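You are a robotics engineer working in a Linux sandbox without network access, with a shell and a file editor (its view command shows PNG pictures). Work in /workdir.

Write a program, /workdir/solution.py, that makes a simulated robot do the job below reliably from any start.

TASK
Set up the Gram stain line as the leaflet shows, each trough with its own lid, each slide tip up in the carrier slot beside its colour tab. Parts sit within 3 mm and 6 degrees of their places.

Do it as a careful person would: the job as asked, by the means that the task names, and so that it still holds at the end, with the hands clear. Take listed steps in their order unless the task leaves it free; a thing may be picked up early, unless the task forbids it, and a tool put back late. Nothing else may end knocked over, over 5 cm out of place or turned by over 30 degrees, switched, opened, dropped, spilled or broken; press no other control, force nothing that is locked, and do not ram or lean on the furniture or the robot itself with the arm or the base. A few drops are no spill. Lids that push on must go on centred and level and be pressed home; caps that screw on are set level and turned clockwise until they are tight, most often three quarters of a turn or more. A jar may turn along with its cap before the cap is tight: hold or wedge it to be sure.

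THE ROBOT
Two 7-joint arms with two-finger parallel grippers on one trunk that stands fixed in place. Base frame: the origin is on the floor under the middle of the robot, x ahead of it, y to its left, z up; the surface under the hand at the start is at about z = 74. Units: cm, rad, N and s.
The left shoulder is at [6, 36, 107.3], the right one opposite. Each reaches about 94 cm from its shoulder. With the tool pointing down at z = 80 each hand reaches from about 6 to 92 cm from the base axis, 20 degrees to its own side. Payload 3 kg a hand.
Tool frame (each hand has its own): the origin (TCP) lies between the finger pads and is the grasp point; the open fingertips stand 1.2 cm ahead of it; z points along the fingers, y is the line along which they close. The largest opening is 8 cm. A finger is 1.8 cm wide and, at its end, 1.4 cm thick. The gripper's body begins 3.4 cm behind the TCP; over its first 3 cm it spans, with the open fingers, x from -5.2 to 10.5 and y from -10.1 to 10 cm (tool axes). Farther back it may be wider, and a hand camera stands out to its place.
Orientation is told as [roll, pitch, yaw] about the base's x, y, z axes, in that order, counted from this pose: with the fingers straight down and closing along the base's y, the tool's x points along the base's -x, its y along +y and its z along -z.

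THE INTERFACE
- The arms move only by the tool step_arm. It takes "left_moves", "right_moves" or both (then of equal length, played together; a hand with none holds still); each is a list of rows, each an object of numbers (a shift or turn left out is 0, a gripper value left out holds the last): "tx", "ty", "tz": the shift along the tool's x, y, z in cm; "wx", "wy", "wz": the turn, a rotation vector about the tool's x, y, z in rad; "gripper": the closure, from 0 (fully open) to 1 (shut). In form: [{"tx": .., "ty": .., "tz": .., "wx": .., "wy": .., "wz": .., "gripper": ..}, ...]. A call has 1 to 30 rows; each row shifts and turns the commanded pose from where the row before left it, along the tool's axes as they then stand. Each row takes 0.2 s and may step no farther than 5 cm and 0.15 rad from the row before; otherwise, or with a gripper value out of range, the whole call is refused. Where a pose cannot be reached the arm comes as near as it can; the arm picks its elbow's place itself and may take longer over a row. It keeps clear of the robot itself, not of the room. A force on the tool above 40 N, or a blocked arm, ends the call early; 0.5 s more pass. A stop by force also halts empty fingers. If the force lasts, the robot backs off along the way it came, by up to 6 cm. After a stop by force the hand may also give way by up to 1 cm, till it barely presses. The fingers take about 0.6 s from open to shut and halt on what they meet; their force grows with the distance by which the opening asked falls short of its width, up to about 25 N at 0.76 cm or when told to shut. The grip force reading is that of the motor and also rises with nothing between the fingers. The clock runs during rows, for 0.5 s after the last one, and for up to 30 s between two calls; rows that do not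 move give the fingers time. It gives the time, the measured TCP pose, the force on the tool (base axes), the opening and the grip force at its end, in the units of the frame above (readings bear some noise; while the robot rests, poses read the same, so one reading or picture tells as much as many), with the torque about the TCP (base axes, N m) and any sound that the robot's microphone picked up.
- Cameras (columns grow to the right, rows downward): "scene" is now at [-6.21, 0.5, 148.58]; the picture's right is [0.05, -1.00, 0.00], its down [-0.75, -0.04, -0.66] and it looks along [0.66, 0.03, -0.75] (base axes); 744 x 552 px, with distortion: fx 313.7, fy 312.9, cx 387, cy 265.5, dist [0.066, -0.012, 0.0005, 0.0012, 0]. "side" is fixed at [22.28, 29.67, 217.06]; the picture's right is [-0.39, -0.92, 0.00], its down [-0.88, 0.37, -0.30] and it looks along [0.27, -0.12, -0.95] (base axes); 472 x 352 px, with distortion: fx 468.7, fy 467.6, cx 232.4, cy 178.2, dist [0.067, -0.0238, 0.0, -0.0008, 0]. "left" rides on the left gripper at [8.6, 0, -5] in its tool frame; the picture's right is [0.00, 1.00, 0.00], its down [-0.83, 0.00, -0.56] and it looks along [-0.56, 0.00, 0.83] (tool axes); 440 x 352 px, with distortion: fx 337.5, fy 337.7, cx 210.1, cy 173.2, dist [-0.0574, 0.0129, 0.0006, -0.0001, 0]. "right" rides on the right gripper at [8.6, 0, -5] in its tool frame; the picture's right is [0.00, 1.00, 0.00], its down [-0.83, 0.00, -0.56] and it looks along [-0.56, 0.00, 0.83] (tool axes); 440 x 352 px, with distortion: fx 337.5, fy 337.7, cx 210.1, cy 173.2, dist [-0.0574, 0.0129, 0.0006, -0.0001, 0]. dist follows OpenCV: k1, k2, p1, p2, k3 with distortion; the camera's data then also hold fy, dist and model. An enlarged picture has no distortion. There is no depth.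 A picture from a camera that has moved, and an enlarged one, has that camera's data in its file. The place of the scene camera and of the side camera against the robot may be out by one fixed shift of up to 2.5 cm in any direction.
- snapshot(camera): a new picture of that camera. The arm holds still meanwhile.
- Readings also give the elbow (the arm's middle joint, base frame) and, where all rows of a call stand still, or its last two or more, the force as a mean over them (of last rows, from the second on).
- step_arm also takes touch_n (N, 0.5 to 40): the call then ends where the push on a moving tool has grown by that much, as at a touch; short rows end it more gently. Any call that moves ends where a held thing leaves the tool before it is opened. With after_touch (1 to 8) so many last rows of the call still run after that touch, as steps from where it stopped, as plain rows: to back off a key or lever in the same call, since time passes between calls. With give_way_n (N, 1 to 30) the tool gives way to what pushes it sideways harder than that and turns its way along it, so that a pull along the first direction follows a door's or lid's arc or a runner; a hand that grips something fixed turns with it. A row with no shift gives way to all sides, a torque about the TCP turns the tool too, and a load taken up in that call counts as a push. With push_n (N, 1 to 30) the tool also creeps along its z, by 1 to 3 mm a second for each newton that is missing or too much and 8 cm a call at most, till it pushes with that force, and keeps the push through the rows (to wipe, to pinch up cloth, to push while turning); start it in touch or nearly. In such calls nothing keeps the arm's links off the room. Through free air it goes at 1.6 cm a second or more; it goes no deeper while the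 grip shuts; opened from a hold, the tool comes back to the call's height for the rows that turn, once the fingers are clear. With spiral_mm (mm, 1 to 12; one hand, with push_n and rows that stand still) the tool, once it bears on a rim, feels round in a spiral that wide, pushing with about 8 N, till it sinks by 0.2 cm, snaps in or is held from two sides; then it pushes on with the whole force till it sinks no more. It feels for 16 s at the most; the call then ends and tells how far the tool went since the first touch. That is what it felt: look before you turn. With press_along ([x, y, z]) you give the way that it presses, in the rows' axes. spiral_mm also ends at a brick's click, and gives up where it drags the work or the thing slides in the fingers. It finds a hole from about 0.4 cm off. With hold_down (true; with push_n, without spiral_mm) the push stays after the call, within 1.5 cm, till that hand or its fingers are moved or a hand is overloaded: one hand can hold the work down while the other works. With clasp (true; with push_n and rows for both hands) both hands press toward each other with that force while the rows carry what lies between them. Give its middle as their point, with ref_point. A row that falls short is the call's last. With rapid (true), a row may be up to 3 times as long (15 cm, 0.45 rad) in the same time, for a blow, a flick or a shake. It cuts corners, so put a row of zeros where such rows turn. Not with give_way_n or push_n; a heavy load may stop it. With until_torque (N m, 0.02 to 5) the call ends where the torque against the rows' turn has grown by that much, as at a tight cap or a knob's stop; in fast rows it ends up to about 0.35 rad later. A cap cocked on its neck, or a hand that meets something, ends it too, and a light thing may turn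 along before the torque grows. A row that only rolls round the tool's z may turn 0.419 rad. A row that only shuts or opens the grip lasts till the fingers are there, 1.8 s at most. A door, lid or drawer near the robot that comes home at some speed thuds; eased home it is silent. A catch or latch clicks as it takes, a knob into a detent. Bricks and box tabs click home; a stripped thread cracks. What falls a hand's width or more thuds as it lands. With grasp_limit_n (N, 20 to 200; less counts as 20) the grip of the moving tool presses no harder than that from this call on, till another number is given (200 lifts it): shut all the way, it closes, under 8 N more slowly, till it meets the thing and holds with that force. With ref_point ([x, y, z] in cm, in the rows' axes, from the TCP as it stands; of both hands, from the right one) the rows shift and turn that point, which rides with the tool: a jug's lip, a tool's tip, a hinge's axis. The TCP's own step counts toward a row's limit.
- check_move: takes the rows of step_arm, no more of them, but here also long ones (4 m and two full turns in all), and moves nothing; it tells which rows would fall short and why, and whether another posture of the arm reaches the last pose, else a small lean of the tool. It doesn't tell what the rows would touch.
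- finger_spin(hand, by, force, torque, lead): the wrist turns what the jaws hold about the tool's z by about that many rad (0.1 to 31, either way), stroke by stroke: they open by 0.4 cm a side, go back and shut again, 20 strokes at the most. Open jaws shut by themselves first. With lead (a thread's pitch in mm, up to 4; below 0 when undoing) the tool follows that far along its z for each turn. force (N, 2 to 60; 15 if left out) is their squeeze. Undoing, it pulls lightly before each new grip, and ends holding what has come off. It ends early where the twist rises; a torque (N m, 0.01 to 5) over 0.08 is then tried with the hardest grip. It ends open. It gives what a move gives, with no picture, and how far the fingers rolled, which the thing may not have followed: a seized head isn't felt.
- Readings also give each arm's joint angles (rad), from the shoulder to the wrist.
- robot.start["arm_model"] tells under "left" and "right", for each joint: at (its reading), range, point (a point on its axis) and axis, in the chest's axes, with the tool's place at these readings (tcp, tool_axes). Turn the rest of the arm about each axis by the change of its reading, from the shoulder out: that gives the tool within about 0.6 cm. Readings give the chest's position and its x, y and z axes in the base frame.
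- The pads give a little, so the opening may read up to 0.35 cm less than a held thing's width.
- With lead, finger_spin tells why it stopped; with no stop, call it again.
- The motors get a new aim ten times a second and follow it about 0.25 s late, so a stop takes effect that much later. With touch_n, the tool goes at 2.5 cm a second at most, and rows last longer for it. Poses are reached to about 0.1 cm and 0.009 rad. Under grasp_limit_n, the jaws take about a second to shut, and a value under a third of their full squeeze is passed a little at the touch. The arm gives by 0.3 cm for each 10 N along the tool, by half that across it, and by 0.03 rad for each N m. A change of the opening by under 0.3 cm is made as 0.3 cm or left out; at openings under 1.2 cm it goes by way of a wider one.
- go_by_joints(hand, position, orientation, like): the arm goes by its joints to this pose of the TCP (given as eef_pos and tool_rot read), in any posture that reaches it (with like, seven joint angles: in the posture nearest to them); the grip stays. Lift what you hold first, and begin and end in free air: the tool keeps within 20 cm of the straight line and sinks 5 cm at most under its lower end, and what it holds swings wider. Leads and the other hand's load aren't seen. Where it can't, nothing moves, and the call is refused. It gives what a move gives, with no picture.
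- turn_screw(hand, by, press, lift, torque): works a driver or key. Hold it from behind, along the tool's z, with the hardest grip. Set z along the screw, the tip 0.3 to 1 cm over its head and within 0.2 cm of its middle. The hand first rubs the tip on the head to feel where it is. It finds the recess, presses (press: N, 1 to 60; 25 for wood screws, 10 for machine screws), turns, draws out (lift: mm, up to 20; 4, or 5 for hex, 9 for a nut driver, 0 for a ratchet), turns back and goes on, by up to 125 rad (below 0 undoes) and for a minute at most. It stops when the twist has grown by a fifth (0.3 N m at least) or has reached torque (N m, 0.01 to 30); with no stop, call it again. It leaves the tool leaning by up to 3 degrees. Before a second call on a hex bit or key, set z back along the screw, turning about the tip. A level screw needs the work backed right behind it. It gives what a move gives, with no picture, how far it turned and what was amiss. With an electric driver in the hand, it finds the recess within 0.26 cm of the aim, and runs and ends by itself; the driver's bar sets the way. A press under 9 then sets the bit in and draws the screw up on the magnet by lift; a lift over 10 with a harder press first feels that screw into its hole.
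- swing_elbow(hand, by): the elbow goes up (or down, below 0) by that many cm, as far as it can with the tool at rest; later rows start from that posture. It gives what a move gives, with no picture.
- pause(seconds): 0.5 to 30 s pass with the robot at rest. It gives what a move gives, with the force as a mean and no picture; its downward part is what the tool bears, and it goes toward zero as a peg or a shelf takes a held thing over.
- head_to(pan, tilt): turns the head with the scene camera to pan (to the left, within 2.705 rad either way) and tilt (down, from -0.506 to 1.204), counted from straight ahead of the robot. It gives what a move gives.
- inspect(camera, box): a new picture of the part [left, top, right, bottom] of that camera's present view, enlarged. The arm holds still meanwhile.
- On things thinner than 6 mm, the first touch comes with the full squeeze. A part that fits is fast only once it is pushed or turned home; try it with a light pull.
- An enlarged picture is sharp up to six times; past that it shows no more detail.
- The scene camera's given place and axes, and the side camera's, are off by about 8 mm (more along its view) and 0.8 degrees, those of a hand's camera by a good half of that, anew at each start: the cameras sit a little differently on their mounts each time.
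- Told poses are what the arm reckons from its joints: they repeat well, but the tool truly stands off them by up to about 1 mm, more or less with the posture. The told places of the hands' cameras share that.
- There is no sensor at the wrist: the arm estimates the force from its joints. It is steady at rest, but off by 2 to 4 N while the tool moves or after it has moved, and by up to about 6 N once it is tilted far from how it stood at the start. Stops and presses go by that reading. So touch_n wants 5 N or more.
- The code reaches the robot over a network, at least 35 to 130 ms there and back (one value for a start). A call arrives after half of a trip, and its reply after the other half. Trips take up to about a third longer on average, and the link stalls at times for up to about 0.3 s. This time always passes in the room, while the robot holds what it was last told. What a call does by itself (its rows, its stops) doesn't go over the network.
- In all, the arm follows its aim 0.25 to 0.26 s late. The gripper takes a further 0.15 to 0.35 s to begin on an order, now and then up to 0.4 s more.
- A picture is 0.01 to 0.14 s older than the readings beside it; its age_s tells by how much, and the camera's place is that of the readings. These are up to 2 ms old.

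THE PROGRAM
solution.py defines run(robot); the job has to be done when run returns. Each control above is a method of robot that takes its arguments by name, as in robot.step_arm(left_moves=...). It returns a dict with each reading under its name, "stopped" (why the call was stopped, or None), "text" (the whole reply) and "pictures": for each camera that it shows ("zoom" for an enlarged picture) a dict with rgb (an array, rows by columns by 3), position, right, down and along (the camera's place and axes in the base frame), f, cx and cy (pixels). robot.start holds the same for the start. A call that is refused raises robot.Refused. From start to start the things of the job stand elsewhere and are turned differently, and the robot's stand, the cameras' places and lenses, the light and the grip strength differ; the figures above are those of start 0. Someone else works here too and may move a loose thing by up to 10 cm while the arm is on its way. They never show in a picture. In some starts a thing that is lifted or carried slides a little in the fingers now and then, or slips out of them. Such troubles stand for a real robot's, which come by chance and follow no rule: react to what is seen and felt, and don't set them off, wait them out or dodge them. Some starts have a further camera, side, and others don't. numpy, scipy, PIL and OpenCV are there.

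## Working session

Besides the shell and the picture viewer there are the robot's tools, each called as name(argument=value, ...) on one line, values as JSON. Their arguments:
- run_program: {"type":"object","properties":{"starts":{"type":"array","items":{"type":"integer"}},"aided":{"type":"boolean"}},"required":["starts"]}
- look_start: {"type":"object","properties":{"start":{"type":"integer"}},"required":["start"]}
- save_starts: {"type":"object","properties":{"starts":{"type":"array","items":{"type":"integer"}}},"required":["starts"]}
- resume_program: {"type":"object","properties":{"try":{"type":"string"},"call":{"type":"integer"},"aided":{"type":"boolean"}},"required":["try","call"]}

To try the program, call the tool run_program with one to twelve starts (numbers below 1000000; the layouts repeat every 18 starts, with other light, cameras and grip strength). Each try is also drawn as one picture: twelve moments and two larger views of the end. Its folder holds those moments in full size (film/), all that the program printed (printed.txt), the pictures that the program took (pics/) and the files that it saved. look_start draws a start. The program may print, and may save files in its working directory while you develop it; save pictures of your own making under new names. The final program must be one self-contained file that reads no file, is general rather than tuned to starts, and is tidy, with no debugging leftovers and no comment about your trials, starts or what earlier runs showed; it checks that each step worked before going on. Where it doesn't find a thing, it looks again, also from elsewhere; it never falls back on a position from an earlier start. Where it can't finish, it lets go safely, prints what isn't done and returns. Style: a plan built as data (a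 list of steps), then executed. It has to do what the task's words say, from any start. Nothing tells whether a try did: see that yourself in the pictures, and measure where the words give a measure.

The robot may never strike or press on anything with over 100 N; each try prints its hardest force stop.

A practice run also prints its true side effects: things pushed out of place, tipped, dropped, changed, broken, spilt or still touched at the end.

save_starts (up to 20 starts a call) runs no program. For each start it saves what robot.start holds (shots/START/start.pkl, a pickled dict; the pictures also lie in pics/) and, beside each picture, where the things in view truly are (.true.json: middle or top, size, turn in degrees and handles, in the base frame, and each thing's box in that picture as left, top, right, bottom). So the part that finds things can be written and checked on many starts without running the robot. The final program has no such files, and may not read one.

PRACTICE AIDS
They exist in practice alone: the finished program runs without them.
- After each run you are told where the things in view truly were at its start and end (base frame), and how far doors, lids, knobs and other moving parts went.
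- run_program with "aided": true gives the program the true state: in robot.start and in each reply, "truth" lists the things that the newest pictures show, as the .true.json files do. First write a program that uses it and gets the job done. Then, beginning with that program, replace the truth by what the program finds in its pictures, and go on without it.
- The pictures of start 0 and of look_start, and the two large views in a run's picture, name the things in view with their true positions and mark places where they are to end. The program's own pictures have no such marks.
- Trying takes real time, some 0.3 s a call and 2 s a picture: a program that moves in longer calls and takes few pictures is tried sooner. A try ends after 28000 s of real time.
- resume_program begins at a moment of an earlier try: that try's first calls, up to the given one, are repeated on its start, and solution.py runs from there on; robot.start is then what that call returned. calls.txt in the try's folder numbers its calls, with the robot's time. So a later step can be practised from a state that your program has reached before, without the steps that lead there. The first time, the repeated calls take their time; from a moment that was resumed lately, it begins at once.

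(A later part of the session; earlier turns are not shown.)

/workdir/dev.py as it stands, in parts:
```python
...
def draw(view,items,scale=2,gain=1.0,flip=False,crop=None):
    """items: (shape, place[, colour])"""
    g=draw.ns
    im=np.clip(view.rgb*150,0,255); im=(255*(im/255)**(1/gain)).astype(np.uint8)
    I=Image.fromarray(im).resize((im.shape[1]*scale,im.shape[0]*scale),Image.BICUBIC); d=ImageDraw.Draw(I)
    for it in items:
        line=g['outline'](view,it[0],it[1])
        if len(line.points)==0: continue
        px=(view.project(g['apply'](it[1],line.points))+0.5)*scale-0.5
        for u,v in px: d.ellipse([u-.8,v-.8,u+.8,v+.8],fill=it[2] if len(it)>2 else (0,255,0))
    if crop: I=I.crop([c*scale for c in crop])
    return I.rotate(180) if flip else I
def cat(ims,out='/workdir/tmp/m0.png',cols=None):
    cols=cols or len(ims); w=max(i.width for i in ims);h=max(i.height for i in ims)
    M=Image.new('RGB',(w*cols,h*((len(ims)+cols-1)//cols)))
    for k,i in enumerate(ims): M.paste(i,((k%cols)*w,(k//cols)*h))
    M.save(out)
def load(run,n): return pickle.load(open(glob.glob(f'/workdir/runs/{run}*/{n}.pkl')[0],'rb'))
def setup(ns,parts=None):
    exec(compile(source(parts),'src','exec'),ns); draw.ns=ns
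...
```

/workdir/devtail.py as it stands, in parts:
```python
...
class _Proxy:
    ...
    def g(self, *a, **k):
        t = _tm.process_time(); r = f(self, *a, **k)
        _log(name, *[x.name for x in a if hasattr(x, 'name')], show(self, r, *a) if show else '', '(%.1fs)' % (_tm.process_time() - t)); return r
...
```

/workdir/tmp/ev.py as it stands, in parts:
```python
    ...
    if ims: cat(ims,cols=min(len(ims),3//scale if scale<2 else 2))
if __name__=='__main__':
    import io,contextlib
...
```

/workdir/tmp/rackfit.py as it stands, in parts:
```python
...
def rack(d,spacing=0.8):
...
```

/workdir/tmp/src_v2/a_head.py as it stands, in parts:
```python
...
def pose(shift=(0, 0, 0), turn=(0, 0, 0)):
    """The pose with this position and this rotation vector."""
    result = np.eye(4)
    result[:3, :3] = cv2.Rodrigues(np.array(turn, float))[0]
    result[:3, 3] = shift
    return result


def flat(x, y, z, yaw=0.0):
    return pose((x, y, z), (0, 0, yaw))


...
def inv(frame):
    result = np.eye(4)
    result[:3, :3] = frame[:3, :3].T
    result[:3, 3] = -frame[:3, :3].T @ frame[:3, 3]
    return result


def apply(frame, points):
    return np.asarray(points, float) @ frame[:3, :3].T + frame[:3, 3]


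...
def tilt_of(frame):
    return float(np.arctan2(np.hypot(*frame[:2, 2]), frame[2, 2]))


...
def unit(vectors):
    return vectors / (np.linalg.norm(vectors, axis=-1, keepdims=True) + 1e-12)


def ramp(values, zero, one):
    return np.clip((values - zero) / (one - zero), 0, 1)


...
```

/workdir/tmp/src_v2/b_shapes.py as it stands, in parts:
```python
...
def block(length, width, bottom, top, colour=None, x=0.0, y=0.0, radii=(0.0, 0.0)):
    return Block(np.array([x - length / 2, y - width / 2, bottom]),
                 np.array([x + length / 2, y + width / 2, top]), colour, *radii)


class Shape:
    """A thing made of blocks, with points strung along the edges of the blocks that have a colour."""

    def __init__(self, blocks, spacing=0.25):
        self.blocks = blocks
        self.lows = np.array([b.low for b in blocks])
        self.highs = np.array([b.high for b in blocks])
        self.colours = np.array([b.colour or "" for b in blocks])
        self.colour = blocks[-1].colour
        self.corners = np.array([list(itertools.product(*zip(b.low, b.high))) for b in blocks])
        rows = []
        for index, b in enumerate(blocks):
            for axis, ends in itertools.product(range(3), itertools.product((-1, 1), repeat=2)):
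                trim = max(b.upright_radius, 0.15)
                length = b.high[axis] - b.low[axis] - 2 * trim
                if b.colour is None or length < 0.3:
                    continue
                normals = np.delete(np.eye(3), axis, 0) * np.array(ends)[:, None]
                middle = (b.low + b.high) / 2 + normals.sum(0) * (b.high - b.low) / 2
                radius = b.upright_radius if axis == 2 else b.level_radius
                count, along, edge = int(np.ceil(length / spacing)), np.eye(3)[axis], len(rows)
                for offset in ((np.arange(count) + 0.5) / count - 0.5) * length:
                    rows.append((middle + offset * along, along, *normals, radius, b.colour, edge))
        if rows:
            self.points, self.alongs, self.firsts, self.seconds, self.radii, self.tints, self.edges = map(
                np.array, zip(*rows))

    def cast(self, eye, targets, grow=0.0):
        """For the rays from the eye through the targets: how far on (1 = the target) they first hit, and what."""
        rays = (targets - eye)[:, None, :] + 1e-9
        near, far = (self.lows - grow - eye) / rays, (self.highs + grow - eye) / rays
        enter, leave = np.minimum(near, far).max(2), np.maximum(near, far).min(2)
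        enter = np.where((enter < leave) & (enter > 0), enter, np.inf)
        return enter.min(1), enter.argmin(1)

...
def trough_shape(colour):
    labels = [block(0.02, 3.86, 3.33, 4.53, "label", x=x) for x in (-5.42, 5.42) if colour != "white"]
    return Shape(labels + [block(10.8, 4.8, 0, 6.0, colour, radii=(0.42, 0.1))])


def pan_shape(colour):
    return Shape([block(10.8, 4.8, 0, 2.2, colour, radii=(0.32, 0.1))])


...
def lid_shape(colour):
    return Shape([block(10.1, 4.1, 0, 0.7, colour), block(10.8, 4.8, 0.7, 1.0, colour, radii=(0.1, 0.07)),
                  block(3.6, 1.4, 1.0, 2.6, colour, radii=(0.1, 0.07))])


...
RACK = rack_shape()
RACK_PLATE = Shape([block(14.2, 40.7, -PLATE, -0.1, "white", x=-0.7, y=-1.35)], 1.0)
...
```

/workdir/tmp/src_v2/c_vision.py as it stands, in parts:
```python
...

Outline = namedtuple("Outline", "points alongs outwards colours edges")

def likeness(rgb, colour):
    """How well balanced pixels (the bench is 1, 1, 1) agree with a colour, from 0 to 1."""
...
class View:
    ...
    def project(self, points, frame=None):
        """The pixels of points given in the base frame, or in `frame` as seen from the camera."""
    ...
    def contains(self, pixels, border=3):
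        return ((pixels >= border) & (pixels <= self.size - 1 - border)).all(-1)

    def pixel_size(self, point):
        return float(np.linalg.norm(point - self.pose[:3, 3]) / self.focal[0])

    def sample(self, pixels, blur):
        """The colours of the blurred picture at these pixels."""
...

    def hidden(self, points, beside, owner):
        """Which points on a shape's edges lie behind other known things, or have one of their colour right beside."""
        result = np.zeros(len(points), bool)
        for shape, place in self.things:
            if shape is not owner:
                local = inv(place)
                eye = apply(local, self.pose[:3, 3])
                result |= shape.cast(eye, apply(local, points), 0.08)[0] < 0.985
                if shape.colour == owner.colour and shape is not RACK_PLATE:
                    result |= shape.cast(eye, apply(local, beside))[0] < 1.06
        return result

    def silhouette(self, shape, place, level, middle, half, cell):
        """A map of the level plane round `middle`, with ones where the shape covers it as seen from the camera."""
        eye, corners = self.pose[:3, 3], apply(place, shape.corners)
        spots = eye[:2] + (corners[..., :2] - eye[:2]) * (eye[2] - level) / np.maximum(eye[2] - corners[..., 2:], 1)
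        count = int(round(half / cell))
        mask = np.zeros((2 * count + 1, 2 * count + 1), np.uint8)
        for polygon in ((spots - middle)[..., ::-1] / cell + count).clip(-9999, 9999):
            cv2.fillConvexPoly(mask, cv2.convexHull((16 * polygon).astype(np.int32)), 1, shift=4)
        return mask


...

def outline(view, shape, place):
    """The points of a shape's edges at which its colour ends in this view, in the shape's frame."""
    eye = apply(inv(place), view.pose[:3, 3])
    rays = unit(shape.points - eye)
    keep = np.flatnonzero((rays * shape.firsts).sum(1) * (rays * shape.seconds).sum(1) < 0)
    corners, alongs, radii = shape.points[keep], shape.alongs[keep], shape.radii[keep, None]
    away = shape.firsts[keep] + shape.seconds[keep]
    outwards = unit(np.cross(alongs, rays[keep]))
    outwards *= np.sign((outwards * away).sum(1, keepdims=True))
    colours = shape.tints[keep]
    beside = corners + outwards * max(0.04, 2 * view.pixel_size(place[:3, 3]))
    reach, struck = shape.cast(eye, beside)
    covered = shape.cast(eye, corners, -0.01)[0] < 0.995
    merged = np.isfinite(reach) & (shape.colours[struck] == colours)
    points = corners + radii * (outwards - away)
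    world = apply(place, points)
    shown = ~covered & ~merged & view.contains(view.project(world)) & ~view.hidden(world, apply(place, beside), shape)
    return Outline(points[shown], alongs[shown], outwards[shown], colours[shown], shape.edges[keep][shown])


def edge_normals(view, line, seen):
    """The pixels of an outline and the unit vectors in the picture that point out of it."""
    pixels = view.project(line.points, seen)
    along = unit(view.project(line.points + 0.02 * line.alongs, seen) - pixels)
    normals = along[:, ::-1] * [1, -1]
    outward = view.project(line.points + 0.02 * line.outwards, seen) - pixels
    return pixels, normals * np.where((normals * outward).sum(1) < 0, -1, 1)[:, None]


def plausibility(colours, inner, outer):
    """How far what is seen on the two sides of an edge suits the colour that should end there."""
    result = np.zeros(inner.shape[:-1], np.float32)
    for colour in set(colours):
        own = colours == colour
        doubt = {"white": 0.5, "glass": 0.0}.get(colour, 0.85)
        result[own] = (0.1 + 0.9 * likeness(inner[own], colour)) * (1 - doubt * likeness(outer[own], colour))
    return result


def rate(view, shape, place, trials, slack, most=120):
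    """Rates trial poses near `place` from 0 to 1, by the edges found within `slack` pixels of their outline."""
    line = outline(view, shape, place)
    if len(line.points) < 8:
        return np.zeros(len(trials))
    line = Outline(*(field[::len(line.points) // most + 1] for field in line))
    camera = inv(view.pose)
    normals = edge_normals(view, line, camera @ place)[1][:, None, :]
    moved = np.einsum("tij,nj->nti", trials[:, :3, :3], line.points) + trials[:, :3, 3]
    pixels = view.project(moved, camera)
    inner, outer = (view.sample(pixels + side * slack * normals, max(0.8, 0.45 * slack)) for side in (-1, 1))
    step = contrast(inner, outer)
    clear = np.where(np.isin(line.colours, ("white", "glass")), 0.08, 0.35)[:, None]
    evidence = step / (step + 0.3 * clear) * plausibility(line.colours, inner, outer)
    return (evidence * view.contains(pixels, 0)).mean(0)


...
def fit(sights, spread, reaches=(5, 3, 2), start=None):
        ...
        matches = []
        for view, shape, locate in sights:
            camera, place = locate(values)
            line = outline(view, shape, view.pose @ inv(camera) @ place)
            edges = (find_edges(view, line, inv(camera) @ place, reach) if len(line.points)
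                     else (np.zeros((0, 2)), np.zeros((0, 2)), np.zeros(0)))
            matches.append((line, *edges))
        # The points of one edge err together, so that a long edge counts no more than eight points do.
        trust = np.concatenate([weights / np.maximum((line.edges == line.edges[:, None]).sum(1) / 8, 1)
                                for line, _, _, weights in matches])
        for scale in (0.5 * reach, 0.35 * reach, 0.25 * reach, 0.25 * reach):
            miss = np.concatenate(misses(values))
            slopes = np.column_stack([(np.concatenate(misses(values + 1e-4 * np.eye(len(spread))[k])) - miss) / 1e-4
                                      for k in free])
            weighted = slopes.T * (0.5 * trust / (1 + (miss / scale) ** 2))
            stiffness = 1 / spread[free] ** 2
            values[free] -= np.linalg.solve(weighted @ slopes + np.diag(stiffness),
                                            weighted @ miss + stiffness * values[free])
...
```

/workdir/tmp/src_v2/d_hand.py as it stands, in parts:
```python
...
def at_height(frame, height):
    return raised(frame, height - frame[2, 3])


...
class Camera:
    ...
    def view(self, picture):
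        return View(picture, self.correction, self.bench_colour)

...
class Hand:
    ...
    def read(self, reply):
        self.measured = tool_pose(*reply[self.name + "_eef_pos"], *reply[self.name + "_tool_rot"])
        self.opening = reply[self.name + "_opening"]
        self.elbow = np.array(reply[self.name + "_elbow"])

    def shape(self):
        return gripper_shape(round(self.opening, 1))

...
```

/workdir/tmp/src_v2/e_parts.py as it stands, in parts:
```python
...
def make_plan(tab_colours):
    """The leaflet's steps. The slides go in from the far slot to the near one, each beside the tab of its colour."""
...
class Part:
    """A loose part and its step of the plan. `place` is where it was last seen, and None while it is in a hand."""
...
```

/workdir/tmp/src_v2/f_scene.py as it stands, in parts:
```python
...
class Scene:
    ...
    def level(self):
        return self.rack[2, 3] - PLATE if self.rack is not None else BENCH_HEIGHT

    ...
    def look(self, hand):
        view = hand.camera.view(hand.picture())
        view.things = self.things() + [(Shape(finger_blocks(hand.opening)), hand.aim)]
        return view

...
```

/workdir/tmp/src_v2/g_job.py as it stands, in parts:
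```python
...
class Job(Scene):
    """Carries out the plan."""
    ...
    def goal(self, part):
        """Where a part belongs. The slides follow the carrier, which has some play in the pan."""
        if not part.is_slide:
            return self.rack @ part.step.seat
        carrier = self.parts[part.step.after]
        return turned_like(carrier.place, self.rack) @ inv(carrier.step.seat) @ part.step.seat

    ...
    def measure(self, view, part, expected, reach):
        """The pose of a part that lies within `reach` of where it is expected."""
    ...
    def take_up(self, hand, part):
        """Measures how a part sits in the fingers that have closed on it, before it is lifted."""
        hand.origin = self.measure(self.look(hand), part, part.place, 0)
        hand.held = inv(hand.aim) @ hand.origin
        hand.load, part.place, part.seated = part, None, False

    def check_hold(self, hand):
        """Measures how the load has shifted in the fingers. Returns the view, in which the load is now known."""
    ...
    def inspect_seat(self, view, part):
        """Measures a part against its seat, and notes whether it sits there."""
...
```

```bash
cd /workdir && grep -n "pick.*carrier\|check_hold.*\|choose black" runs/010_start4/log.txt | grep -i -A2 "carrier" | cut -c1-150 | head; grep -n "track black" runs/010_start4/log.txt runs/010_start7/log.txt | cut -c1-120; ls runs/010_start4/ov | awk -F_ '$1>195 && $1<240' | tr '\n' ' '
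```

```text
249:341.0 choose black carrier ('right', 3.6, '[56.37 -20.13 78.38|0.000 -0.200 0.004]', '[46.79 -26.39 77.58|0.000 -0.200 1.483]') (3.5s)
262:361.9 choose black carrier ('right', 3.6, '[56.37 -20.13 78.38|0.000 -0.200 0.004]', '[46.86 -26.38 77.58|0.000 -0.200 1.496]') (3.4s)
274:383.2 choose black carrier ('right', 3.6, '[56.37 -20.13 78.38|0.000 -0.200 0.004]', '[47.00 -26.38 77.58|0.000 -0.200 1.512]') (4.3s)
280:397.9 pick right black carrier (True, '[46.98 -22.42 74.01|0.000 -0.000 1.521]', 'TRUE [47.1, -22.3, 75.7] yaw -3.0 tilt 0 z [74.0, 77.4]') (0.9s)
283:403.1 check_hold right ('[60.29 -20.10 82.05|0.001 -0.002 0.014]', 'TRUE [60.5, -20.1, 83.7] yaw -89.0 tilt 0 z [82.0, 85.4]') (0.1s)
286:406.1 check_hold right ('[60.41 -20.08 77.46|0.001 0.000 -0.004]', 'TRUE [60.6, -20.1, 79.1] yaw -90.0 tilt 0 z [77.4, 80.9]') (0.3s)
runs/010_start4/log.txt:251:347.0     track black [0.01 -0.04 0.03|-0.000 -0.000 -0.008] 0.68
runs/010_start4/log.txt:254:353.0     track black [0.14 -0.03 0.00|-0.000 0.000 0.000] 0.37
runs/010_start4/log.txt:264:369.4     track black [0.02 -0.05 0.03|-0.000 -0.000 0.017] 0.66
runs/010_start4/log.txt:267:375.5     track black [0.38 -0.08 -0.01|0.000 -0.000 0.000] 0.41
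runs/010_start4/log.txt:276:391.6     track black [0.04 -0.06 0.01|-0.000 -0.000 0.011] 0.76
runs/010_start4/log.txt:279:397.9     track black [0.22 0.02 -0.02|0.000 -0.000 -0.002] 0.51
runs/010_start4/log.txt:282:403.1     track black [-0.09 0.02 0.13|0.000 -0.009 -0.000] 0.97
runs/010_start4/log.txt:285:406.1     track black [-0.04 0.00 0.07|-0.000 -0.002 0.000] 0.61
runs/010_start4/log.txt:293:413.7     track black [-0.01 0.01 0.05|0.001 0.000 -0.002] 0.87
runs/010_start7/log.txt:278:387.4     track black [-0.33 0.09 0.01|-0.000 0.000 -0.008] 0.79
runs/010_start7/log.txt:281:392.8     track black [-0.29 -0.02 -0.02|-0.000 0.000 -0.000] 0.73
runs/010_start7/log.txt:284:396.0     track black [-0.01 -0.00 0.02|-0.000 0.001 -0.000] 0.72
runs/010_start7/log.txt:287:397.5     track black [0.01 -0.01 0.00|-0.000 0.002 0.000] 0.55
runs/010_start7/log.txt:288:397.5     track black [-0.01 -0.01 0.00|-0.000 0.014 0.000] 0.55
runs/010_start7/log.txt:290:400.6     track black [-0.02 0.00 0.03|0.000 -0.006 -0.000] 0.95
runs/010_start7/log.txt:304:429.7     track black [-0.12 0.12 0.00|-0.000 0.000 -0.009] 0.78
runs/010_start7/log.txt:307:435.7     track black [-0.20 0.06 0.01|0.000 -0.000 0.004] 0.44
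runs/010_start7/log.txt:318:461.8     track black [-0.25 0.09 -0.03|-0.000 -0.000 -0.002] 0.90
runs/010_start7/log.txt:321:467.7     track black [-0.00 0.05 -0.03|-0.000 0.000 0.001] 0.73
197_050_track.jpg 200_051_track.jpg 208_052_track.jpg 211_053_track.jpg 218_054_track.jpg 221_055_track.jpg 223_056_track.jpg 225_057_track.jpg 229_058_track.jpg 232_059_track.jpg 235_060_track.jpg 237_061_track.jpg 239_062_track.jpg 
```

```bash
cd /workdir && cat > tmp/a3.py <<'E'
from dev import *
def pic(run,k): return Image.fromarray((255*(np.clip([c for c in pickle.load(open(f'tmp/cases_{run}.pkl','rb')) if c['k']==k][0]['pic']['rgb']/200,0,1))**0.7).astype(np.uint8)).rotate(180)
c=pickle.load(open('tmp/cases_010_start7.pkl','rb')); ks=[x['k'] for x in c if x['key'][0]=='carrier']; print(ks)
cat([pic('010_start4',197),pic('010_start4',200),pic('010_start4',225),pic('010_start4',229),pic('010_start7',ks[0]),pic('010_start7',ks[3])],cols=3)
E
./py tmp/a3.py
```

```text
[215, 218, 220, 222, 224, 235, 238, 247, 250]
```

View /workdir/tmp/m0.png

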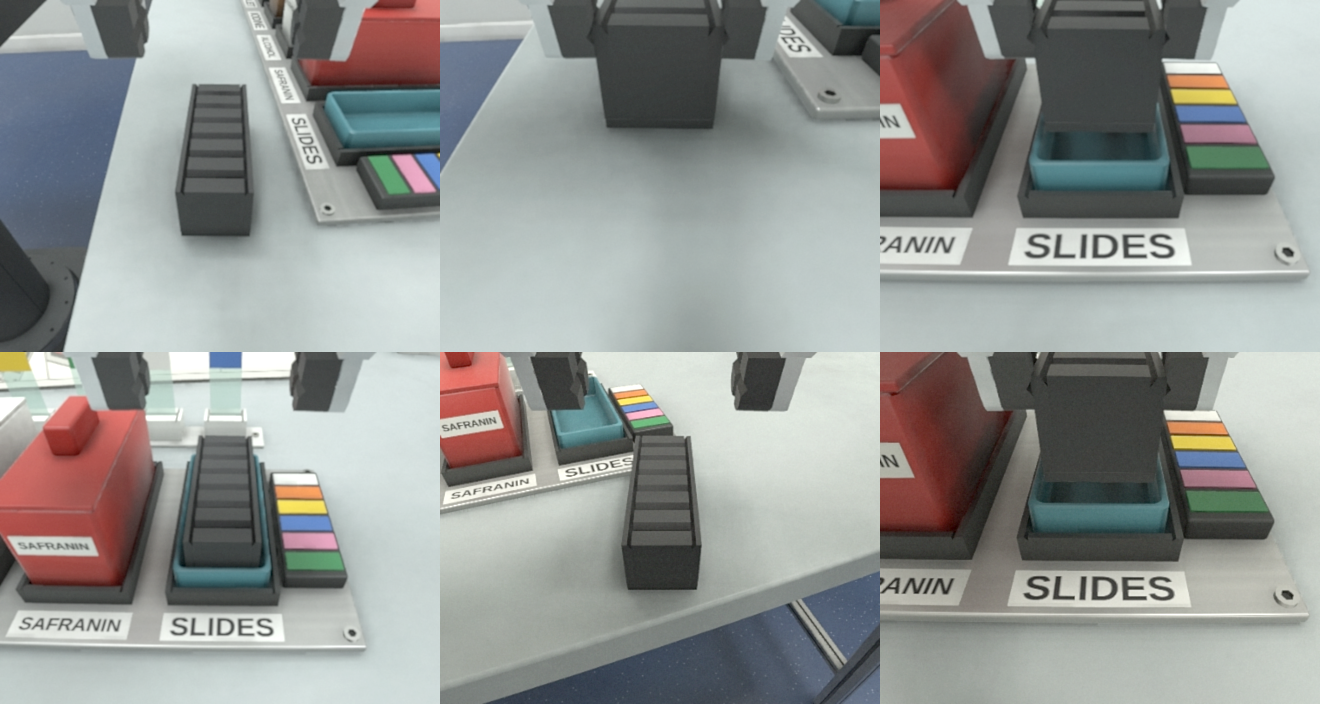

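```bash
cd /workdir && cat > tmp/bench.py <<'E'
"""offline benchmark on recorded hand-camera pictures"""
from dev import *
setup(globals())
RUNS=sorted(os.path.basename(f)[6:-4] for f in glob.glob('/workdir/tmp/cases_*.pkl'))
TN=lambda p:{'trough':p.step.colour+' stain trough','lid':p.step.colour+' trough lid','drip pan':'drip pan','carrier':'slide carrier','slide':p.step.colour+'-tipped slide'}[p.step.kind]
def centre(p,pl): return apply(pl,(p.shape.lows.min(0)+p.shape.highs.max(0))/2*[0,0,1])
class Fake:
    start=start(0)
    def snapshot(s,camera): return {'pictures':{camera:s.pic}}
def job(run):
    j=Job(Fake()); d=pickle.load(open(f'/workdir/tmp/prep_{run}.pkl','rb')); j.rack,j.stand,j.leaflet=d['rack'],d['stand'],d['leaflet']; j.overview=d['ov']
    for c,(a,b) in zip((j.hands[0].camera,j.hands[1].camera,j.head),d['cams']): c.correction,c.bench_colour=a,b
    j.parts={(s.kind,s.colour):Part(s) for s in make_plan([k[1] for k in d['parts'] if k[0]=='slide'])}
    for k,p in j.parts.items(): p.place=d['parts'][k]; p.first=p.place
    return j
def true_pose(p,t): return flat(*t['centre'][:2],t['centre'][2]-centre(p,np.eye(4))[2],np.radians(t['yaw']+90))
def walk(run):
    j=job(run)
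    for c in pickle.load(open(f'/workdir/tmp/cases_{run}.pkl','rb')):
        hand=j.hands[c['hand']=='right']; hand.opening=c['opening']; j.robot.pic=c['pic']; part=j.parts[c['key']]
        for p in j.parts.values():
            t=[t for t in c['truth'] if t['name']==TN(p)]
            if p is not part and t and not t[0].get('tilt',0)>5 and (p.place is None or np.linalg.norm(centre(p,p.place)-t[0]['centre'])>0.6):
                p.place=true_pose(p,t[0]); g=j.rack@p.step.seat; p.seated=np.linalg.norm(p.place[:3,3]-g[:3,3])<0.5
                if p.seated: p.place=g
        yield j,hand,part,c
E
cat > tmp/a4.py <<'E'
from tmp.bench import *
for run in RUNS:
    for j,hand,part,c in walk(run):
        if part.step.kind=='carrier' and c['stage']=='hover' and c['t']:
            v=j.look(hand); pl=true_pose(part,c['t']); v.things=[t for t in v.things if t[0] is not part.shape]
            L=outline(v,part.shape,pl); px,n=edge_normals(v,L,inv(v.pose)@pl); low=L.points[:,2]<0.1
            q=lambda a:np.round(np.quantile(a,(.05,.5,.95)),2)
            ins=v.sample(px-5*n,1).mean(1); out=v.sample(px+4*n,1).mean(1)
            R=outline(v,RACK,j.rack); rp,rn=edge_normals(v,R,inv(v.pose)@j.rack)
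            top=v.sample(v.project(apply(pl,[(x,0,3.3) for x in np.arange(-4.5,4.5,.1)])),.8).mean(1)
            print(run,'in',q(ins),'top',q(top),'out low',q(out[low]),'rack',q(v.sample(rp-2.2*rn,.8).mean(1)) if len(rp) else '')
            break
E
./py tmp/a4.py
```

```text
009_start1 in [0.15 0.24 0.39] top [0.19 0.35 0.4 ] out low [0.3  0.31 0.41] rack [0.14 0.3  0.49]
009_start2 in [0.23 0.36 0.45] top [0.09 0.34 0.44] out low [0.59 0.62 0.71] rack [0.14 0.26 0.6 ]
010_start10 in [0.11 0.2  0.38] top [0.17 0.33 0.37] out low [0.42 0.45 0.51] rack [0.09 0.25 0.42]
010_start11 in [0.13 0.22 0.36] top [0.22 0.32 0.37] out low [0.36 0.39 0.54] rack [0.12 0.24 0.42]
010_start13 in [0.14 0.2  0.38] top [0.18 0.32 0.36] out low [0.46 0.47 0.55] rack [0.11 0.24 0.48]
010_start3 in [0.18 0.21 0.35] top [0.21 0.34 0.38] out low [0.6  0.64 0.75] rack [0.19 0.31 0.59]
010_start4 in [0.14 0.21 0.38] top [0.2  0.33 0.37] out low [0.4  0.44 0.52] rack [0.13 0.24 0.41]
010_start5 in [0.18 0.27 0.41] top [0.18 0.41 0.46] out low [0.52 0.58 0.66] rack [0.21 0.34 0.63]
010_start6 in [0.13 0.19 0.4 ] top [0.17 0.35 0.39] out low [0.25 0.26 0.32] rack [0.11 0.25 0.4 ]
010_start7 in [0.13 0.23 0.43] top [0.24 0.37 0.42] out low [0.43 0.45 0.52] rack [0.2  0.28 1.17]
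010_start9 in [0.15 0.2  0.36] top [0.19 0.32 0.35] out low [0.31 0.35 0.45] rack [0.1  0.21 0.4 ]
```

```bash
cd /workdir && python - <<'E'
import re
p='src/b_shapes.py'; s=open(p).read()
s=s.replace('''    """A thing made of blocks, with points strung along the edges of the blocks that have a colour."""

    def __init__(self, blocks, spacing=0.25):
        self.blocks = blocks
''','''    """A thing made of blocks, with points strung along the edges of the blocks that have a colour.

    A part also shows its creases in a picture, and the rim of its mouth, which is a hollow block.
    """

    def __init__(self, blocks, spacing=0.25, creased=False, mouth=None):
        self.blocks, self.creased = blocks, creased
''')
s=s.replace('''        for index, b in enumerate(blocks):
            for axis''','''        for b in blocks + ([mouth] if mouth else []):
            for axis''')
s=s.replace('''                radius = b.upright_radius if axis == 2 else b.level_radius
''','''                radius = b.upright_radius if axis == 2 else b.level_radius
                if b is mouth and normals[1, 2] < 1:
                    continue
                if b is mouth:
                    normals[0] = normals[1]
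''')
s=s.replace('''    return Shape(labels + [block(10.8, 4.8, 0, 6.0, colour, radii=(0.42, 0.1))])''','''    return Shape(labels + [block(10.8, 4.8, 0, 6.0, colour, radii=(0.42, 0.1))], creased=True,
                 mouth=block(10.2, 4.2, 0.3, 5.97, colour))''')
s=s.replace('''    return Shape([block(10.8, 4.8, 0, 2.2, colour, radii=(0.32, 0.1))])''','''    return Shape([block(10.8, 4.8, 0, 2.2, colour, radii=(0.32, 0.1))], creased=True,
                 mouth=block(10.2, 4.2, 0.3, 2.17, colour))''')
s=s.replace('''                  block(3.6, 1.4, 1.0, 2.6, colour, radii=(0.1, 0.07))])''','''                  block(3.6, 1.4, 1.0, 2.6, colour, radii=(0.1, 0.07))], creased=True)''')
open(p,'w').write(s)

p='src/c_vision.py'; s=open(p).read()
s=s.replace('Outline = namedtuple("Outline", "points alongs outwards colours edges")','''# An edge is faint if the same colour lies on both its sides.
Outline = namedtuple("Outline", "points alongs outwards colours edges faint")''')
a=s.index('    def hidden(self'); b=s.index('    def silhouette')
s=s[:a]+'''    def hindrances(self, points, beside, owner):
        """Which points on a shape's edges lie behind other known things, and which have one of its colour beside."""
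        hidden, merged = np.zeros((2, len(points)), bool)
        for shape, place in self.things:
            if shape is not owner:
                local = inv(place)
                eye = apply(local, self.pose[:3, 3])
                hidden |= shape.cast(eye, apply(local, points), 0.08)[0] < 0.985
                if shape.colour == owner.colour and shape is not RACK_PLATE:
                    merged |= shape.cast(eye, apply(local, beside))[0] < (9 if owner.creased else 1.06)
        return hidden, merged

'''+s[b:]
a=s.index('def outline('); b=s.index('def edge_normals')
s=s[:a]+'''def outline(view, shape, place):
    """The points of a shape's edges that show in this view, in the shape's frame."""
    eye = apply(inv(place), view.pose[:3, 3])
    rays = unit(shape.points - eye)
    facing = np.array([(rays * shape.firsts).sum(1), (rays * shape.seconds).sum(1)])
    creased = shape.creased and view.pixel_size(place[:3, 3]) < 0.1
    creases = creased & (facing < -0.15).all(0) & (shape.radii < 0.2) & (shape.tints == shape.colour)
    keep = np.flatnonzero(creases | (facing.prod(0) < 0))
    corners, alongs, radii = shape.points[keep], shape.alongs[keep], shape.radii[keep, None]
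    creases, colours, away = creases[keep], shape.tints[keep], shape.firsts[keep] + shape.seconds[keep]
    outwards = unit(np.cross(alongs, rays[keep]))
    outwards *= np.where((outwards * away).sum(1, keepdims=True) < 0, -1, 1)
    beside = corners + outwards * max(0.04, 2 * view.pixel_size(place[:3, 3]))
    reach, struck = shape.cast(eye, beside)
    covered = shape.cast(eye, corners, -0.04)[0] < 0.995
    points = corners + radii * (np.where(creases[:, None], unit(away), outwards) - away)
    world = apply(place, points)
    hidden, merged = view.hindrances(world, apply(place, beside), shape)
    faint = creases | merged | np.isfinite(reach) & (shape.colours[struck] == colours)
    shown = ~covered & ~hidden & view.contains(view.project(world)) & (creased | ~faint)
    return Outline(*(field[shown] for field in (points, alongs, outwards, colours, shape.edges[keep], faint)))


'''+s[b:]
a=s.index('def plausibility('); b=s.index('def rate(')
s=s[:a]+'''def plausibility(line, inner, outer):
    """How far what is seen on the two sides of an outline suits the colours that should lie there."""
    result = np.zeros(inner.shape[:-1], np.float32)
    for colour in set(line.colours):
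        own = line.colours == colour
        within, beyond = likeness(inner[own], colour), likeness(outer[own], colour)
        doubt = {"white": 0.5, "glass": 0.0}.get(colour, 0.85)
        if colour == "black":
            doubt *= ramp(outer[own].mean(-1) / (inner[own].mean(-1) + 0.02), 1.5, 1.15)
        result[own] = np.where(line.faint[own, None], 0.1 + 0.45 * (within + beyond),
                               (0.1 + 0.9 * within) * (1 - doubt * beyond))
    return result


'''+s[b:]
s=s.replace('plausibility(line.colours,','plausibility(line,')
s=s.replace('''np.where(np.isin(line.colours, ("white", "glass")), 0.08, 0.35)''','''np.where(np.isin(line.colours, ("white", "glass")) | line.faint, 0.08, 0.35)''')
s=s.replace('''        trust = np.concatenate([weights / np.maximum((line.edges == line.edges[:, None]).sum(1) / 8, 1)
                                for line, _, _, weights in matches])''','''        trust = np.concatenate([weights * np.where(line.faint, FAINT_TRUST, 1)
                                / np.maximum((line.edges == line.edges[:, None]).sum(1) / 8, 1)
                                for line, _, _, weights in matches])''')
s=s.replace('''# An edge is faint if''','''FAINT_TRUST = 0.3

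# An edge is faint if''')
open(p,'w').write(s)
E
sed -i 's/for u,v in px: d.ellipse(\[u-.8,v-.8,u+.8,v+.8\],fill=it\[2\] if len(it)>2 else (0,255,0))/for (u,v),f in zip(px,line.faint): d.ellipse([u-.8,v-.8,u+.8,v+.8],fill=it[2] if len(it)>2 else (255,255,0) if f else (0,255,0))/' dev.py
cat >> tmp/bench.py <<'E'
def bench(run,kinds,show=()):
    """returns rows: run,k,name,stage,error,tilt error,share"""
    global track,fit
    rows=[]; ims=[]; rng=np.random.default_rng(1); f0=fit; last={}
    def spy(sights,*a,**k):
        r=f0(sights,*a,**k); last['s']=max(last.get('s',0),r[1][0]); last['v']=sights[0][0]; return r
    fit=spy
    for j,hand,part,c in walk(run):
        k,stage,t=c['k'],c['stage'],c['t']; last.clear(); note=''
        if part.step.kind not in kinds or t is None or (t.get('tilt') or 0)>10: continue
        g=j.goal(part) if not part.is_slide or j.parts[part.step.after].place is not None else None
        try:
            if stage=='hover':
                hand.load=None
                if not part.is_slide:
                    pl=true_pose(part,t)@flat(*rng.normal(0,.15,2),0,rng.normal(0,.02))
                    part.place=at_height(pl,j.level()) if pl[2,3]<j.level()+.3 else pl
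                elif part.place is None: part.place=part.first
                pl=part.place=j.measure(j.look(hand),part,part.place,2.5)
            elif stage=='grip':
                if part.place is None or np.linalg.norm(centre(part,part.place)-t['centre'])>1.5: continue
                j.take_up(hand,part); pl=hand.origin
            elif stage=='hold':
                if hand.load is not part: continue
                j.check_hold(hand); pl=hand.aim@hand.held
            else:
                hand.load=None; part.place=g; truly=np.linalg.norm(centre(part,g)-t['centre'])<.45
                j.inspect_seat(j.look(hand),part); pl=part.place
                if part.seated!=truly: note='WRONG %s'%part.seated
            rows.append((run,k,part.name,stage,centre(part,pl)-t['centre'],np.degrees(tilt_of(pl))-(t.get('tilt') or 0),last.get('s',-1),note))
        except Trouble as tr: rows.append((run,k,part.name,stage,np.zeros(3),0,last.get('s',-1),str(tr))); pl=part.place if part.place is not None else hand.aim@hand.held
        if k in show: ims.append(draw(last['v'],[(part.shape,pl)],1,1.3,flip=True))
    fit=f0
    return rows,ims
def one(a): return bench(*a)
if __name__=='__main__':
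    from multiprocessing import Pool
    kinds=[k.replace('pan','drip pan') for k in sys.argv[1].split(',')]
    if len(sys.argv)>2:
        want={}
        for a in sys.argv[2:]: r,k=a.split(':'); want.setdefault([x for x in RUNS if x.endswith('start'+r) or x==r][0],[]).extend(map(int,k.split(',')))
        with Pool(2) as P: res=P.map(one,[(r,kinds,ks) for r,ks in want.items()])
        cat(sum((r[1] for r in res),[]),cols=3); sys.exit()
    with Pool(2) as P: rows=sum((r[0] for r in P.map(one,[(r,kinds) for r in RUNS],1)),[])
    for kind in kinds:
        for stage in ('hover','grip','hold','seat'):
            R=[r for r in rows if r[2].endswith(kind) and r[3]==stage]
            if not R: continue
            e=np.array([r[4] for r in R]); h=np.hypot(e[:,0],e[:,1]); s=np.array([r[6] for r in R]); s=s[s>=0]
            print('%-8s %-5s n%3d xy %.2f %.2f %.2f z %+.2f %.2f tilt %.1f share %.2f %.2f %.2f'%(kind,stage,len(R),np.median(h),np.quantile(h,.9),h.max(),e[:,2].mean(),np.abs(e[:,2]).max(),max(abs(r[5]) for r in R),s.min(),np.quantile(s,.1),np.median(s)),
              ' '.join('%s:%d%s'%(r[0].split('start')[1],r[1],'('+r[7][:12]+')' if r[7] else '') for r in R if r[7] or np.hypot(*r[4][:2])>.27 or abs(r[4][2])>.3 or abs(r[5])>1.8)[:170])
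E
time ./py tmp/bench.py trough,lid,pan,carrier
```

```text
trough   hover n 60 xy 0.10 0.19 2.41 z -0.07 0.22 tilt 0.0 share 0.64 0.75 0.85 10:122 5:57
trough   grip  n 51 xy 0.09 0.18 0.29 z -0.07 0.24 tilt 1.0 share 0.50 0.58 0.65 13:85(it is not wh) 3:71(it is not wh) 3:86
trough   hold  n115 xy 0.10 0.16 0.20 z -0.07 0.23 tilt 1.9 share 0.52 0.67 0.77 1:135 8:71(it is not se)
trough   seat  n 47 xy 0.11 0.17 0.22 z -0.02 0.15 tilt 0.0 share 0.82 0.86 0.93 
lid      hover n 54 xy 0.10 0.18 0.34 z -0.07 0.19 tilt 0.1 share 0.70 0.80 0.91 6:101 8:108 8:155
lid      grip  n 54 xy 0.10 0.20 0.27 z -0.08 0.21 tilt 0.1 share 0.54 0.59 0.81 8:142(it is not wh) 8:158
lid      hold  n118 xy 0.09 0.18 0.25 z -0.08 0.43 tilt 2.9 share 0.48 0.61 0.86 1:204(it is not se) 1:213(it is not se) 10:162 10:165 11:191(it is not se) 13:150(it is not se) 3:159(it is not se) 5:143(it is not se)
lid      seat  n 46 xy 0.12 0.20 0.36 z -0.02 0.15 tilt 0.0 share 0.72 0.87 0.91 8:152 8:166
drip pan hover n 34 xy 0.12 0.19 0.35 z -0.08 0.21 tilt 0.0 share 0.53 0.72 0.88 8:189 9:220 9:231
drip pan grip  n 30 xy 0.13 0.20 0.24 z -0.03 0.15 tilt 0.0 share 0.46 0.53 0.70 3:263(it is not wh) 9:234(it is not wh)
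drip pan hold  n 76 xy 0.15 0.29 0.50 z -0.06 0.33 tilt 5.2 share 0.21 0.65 0.81 10:235 10:237 11:254 13:187 14:185 14:199 14:201 14:203 14:219(it is not se) 14:239 14:253 3:207 3:209 3:212 3:229 3:245 3:247 3:250 4:188 4:190 6:155 6:157 6:199 7:187 7
drip pan seat  n 11 xy 0.13 0.18 0.20 z -0.01 0.14 tilt 0.0 share 0.93 0.95 0.98 
carrier  hover n 16 xy 0.10 0.32 0.51 z -0.03 0.12 tilt 0.0 share 0.87 0.89 0.96 13:194 6:209
carrier  grip  n 16 xy 0.10 0.14 0.20 z -0.04 0.10 tilt 1.0 share 0.86 0.89 0.96 
carrier  hold  n 24 xy 0.09 0.16 0.23 z -0.04 0.17 tilt 0.7 share 0.06 0.65 0.85 1:283(it is not se)
carrier  seat  n 10 xy 0.12 0.15 0.16 z -0.12 0.24 tilt 0.0 share 0.87 0.88 0.94 
real	2m20.212s
user	4m21.895s
sys	0m6.330s
```

```bash
cd /workdir && ./py tmp/bench.py trough,lid,pan,carrier 13:85,150,187,194 5:57,143 14:185 3:71 8:108
```

```text
(no output)
```

View /workdir/tmp/m0.png

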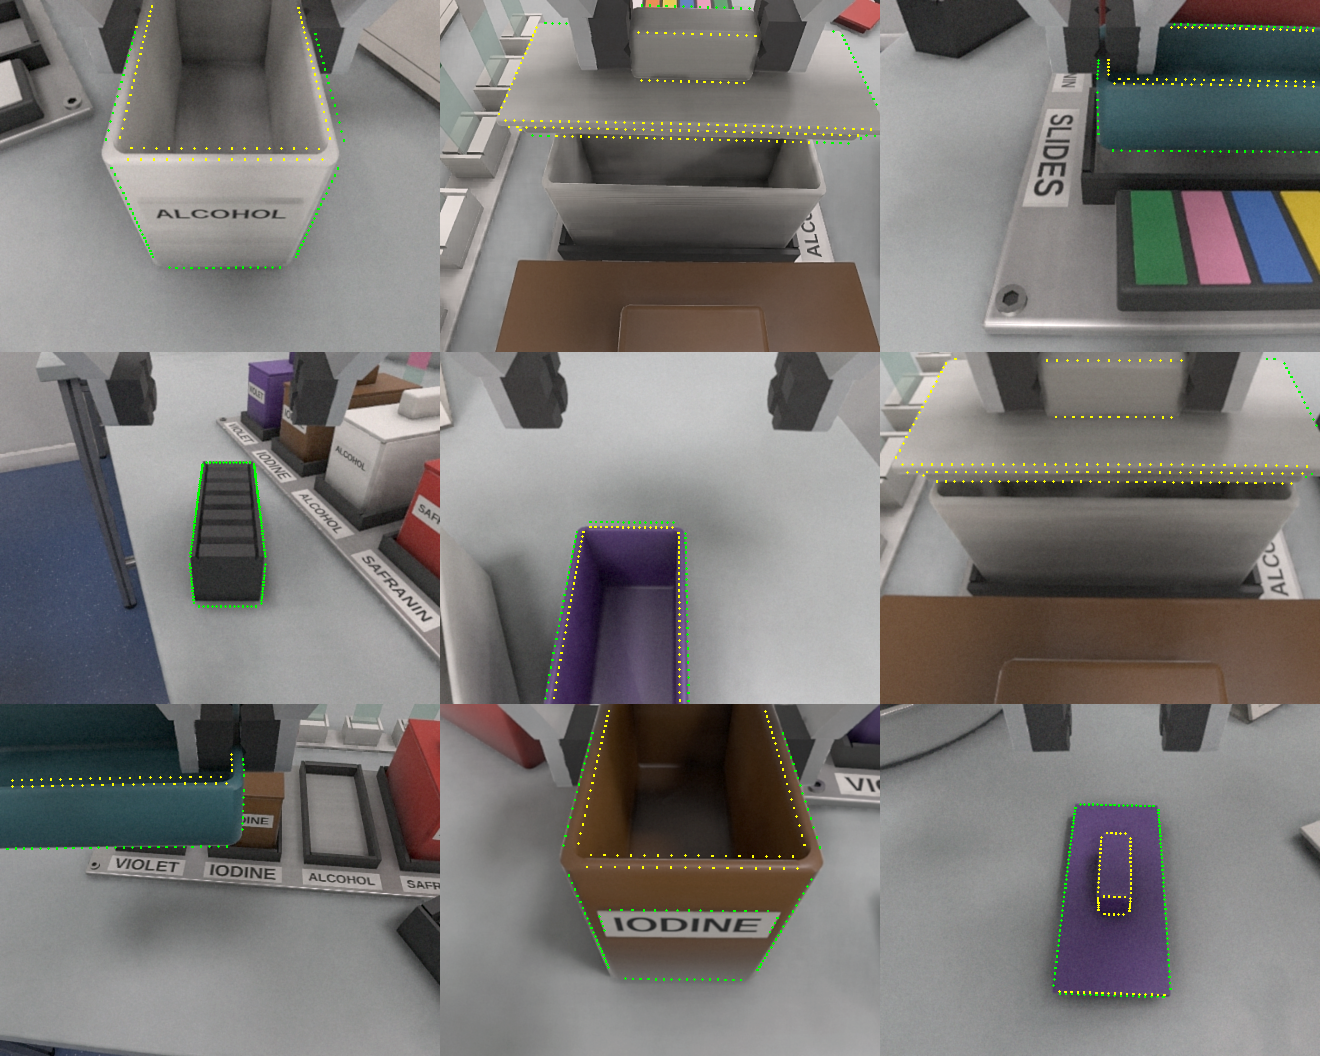

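```bash
cd /workdir && cat > tmp/a5.py <<'E'
from tmp.bench import *
ims=[]
for run in RUNS:
    for j,hand,part,c in walk(run):
        if part.step.kind=='carrier' and c['stage'] in('hover','grip') and c['t'] and run[-2:] in ('13','t3','t6') :
            v=j.look(hand); pl=true_pose(part,c['t']); part.place=pl
            px=v.project(apply(pl,part.shape.corners).reshape(-1,3)); lo=px.min(0).clip(0)-10; hi=px.max(0).clip(0,v.size-1)+10
            im=(255*np.clip(v.rgb/0.75,0,1)**0.8).astype(np.uint8); I=Image.fromarray(im).crop((*lo,*hi)); s=min(440/I.width,520/I.height); I=I.resize((int(I.width*s),int(I.height*s)),Image.BICUBIC)
            d=ImageDraw.Draw(I)
            for u in (px+.5-np.round(lo))*s: d.ellipse([*(u-2),*(u+2)],fill=(255,0,0))
            ims.append(I.rotate(180))
cat(ims[:6],cols=3)
E
./py tmp/a5.py
```

```text
(no output)
```

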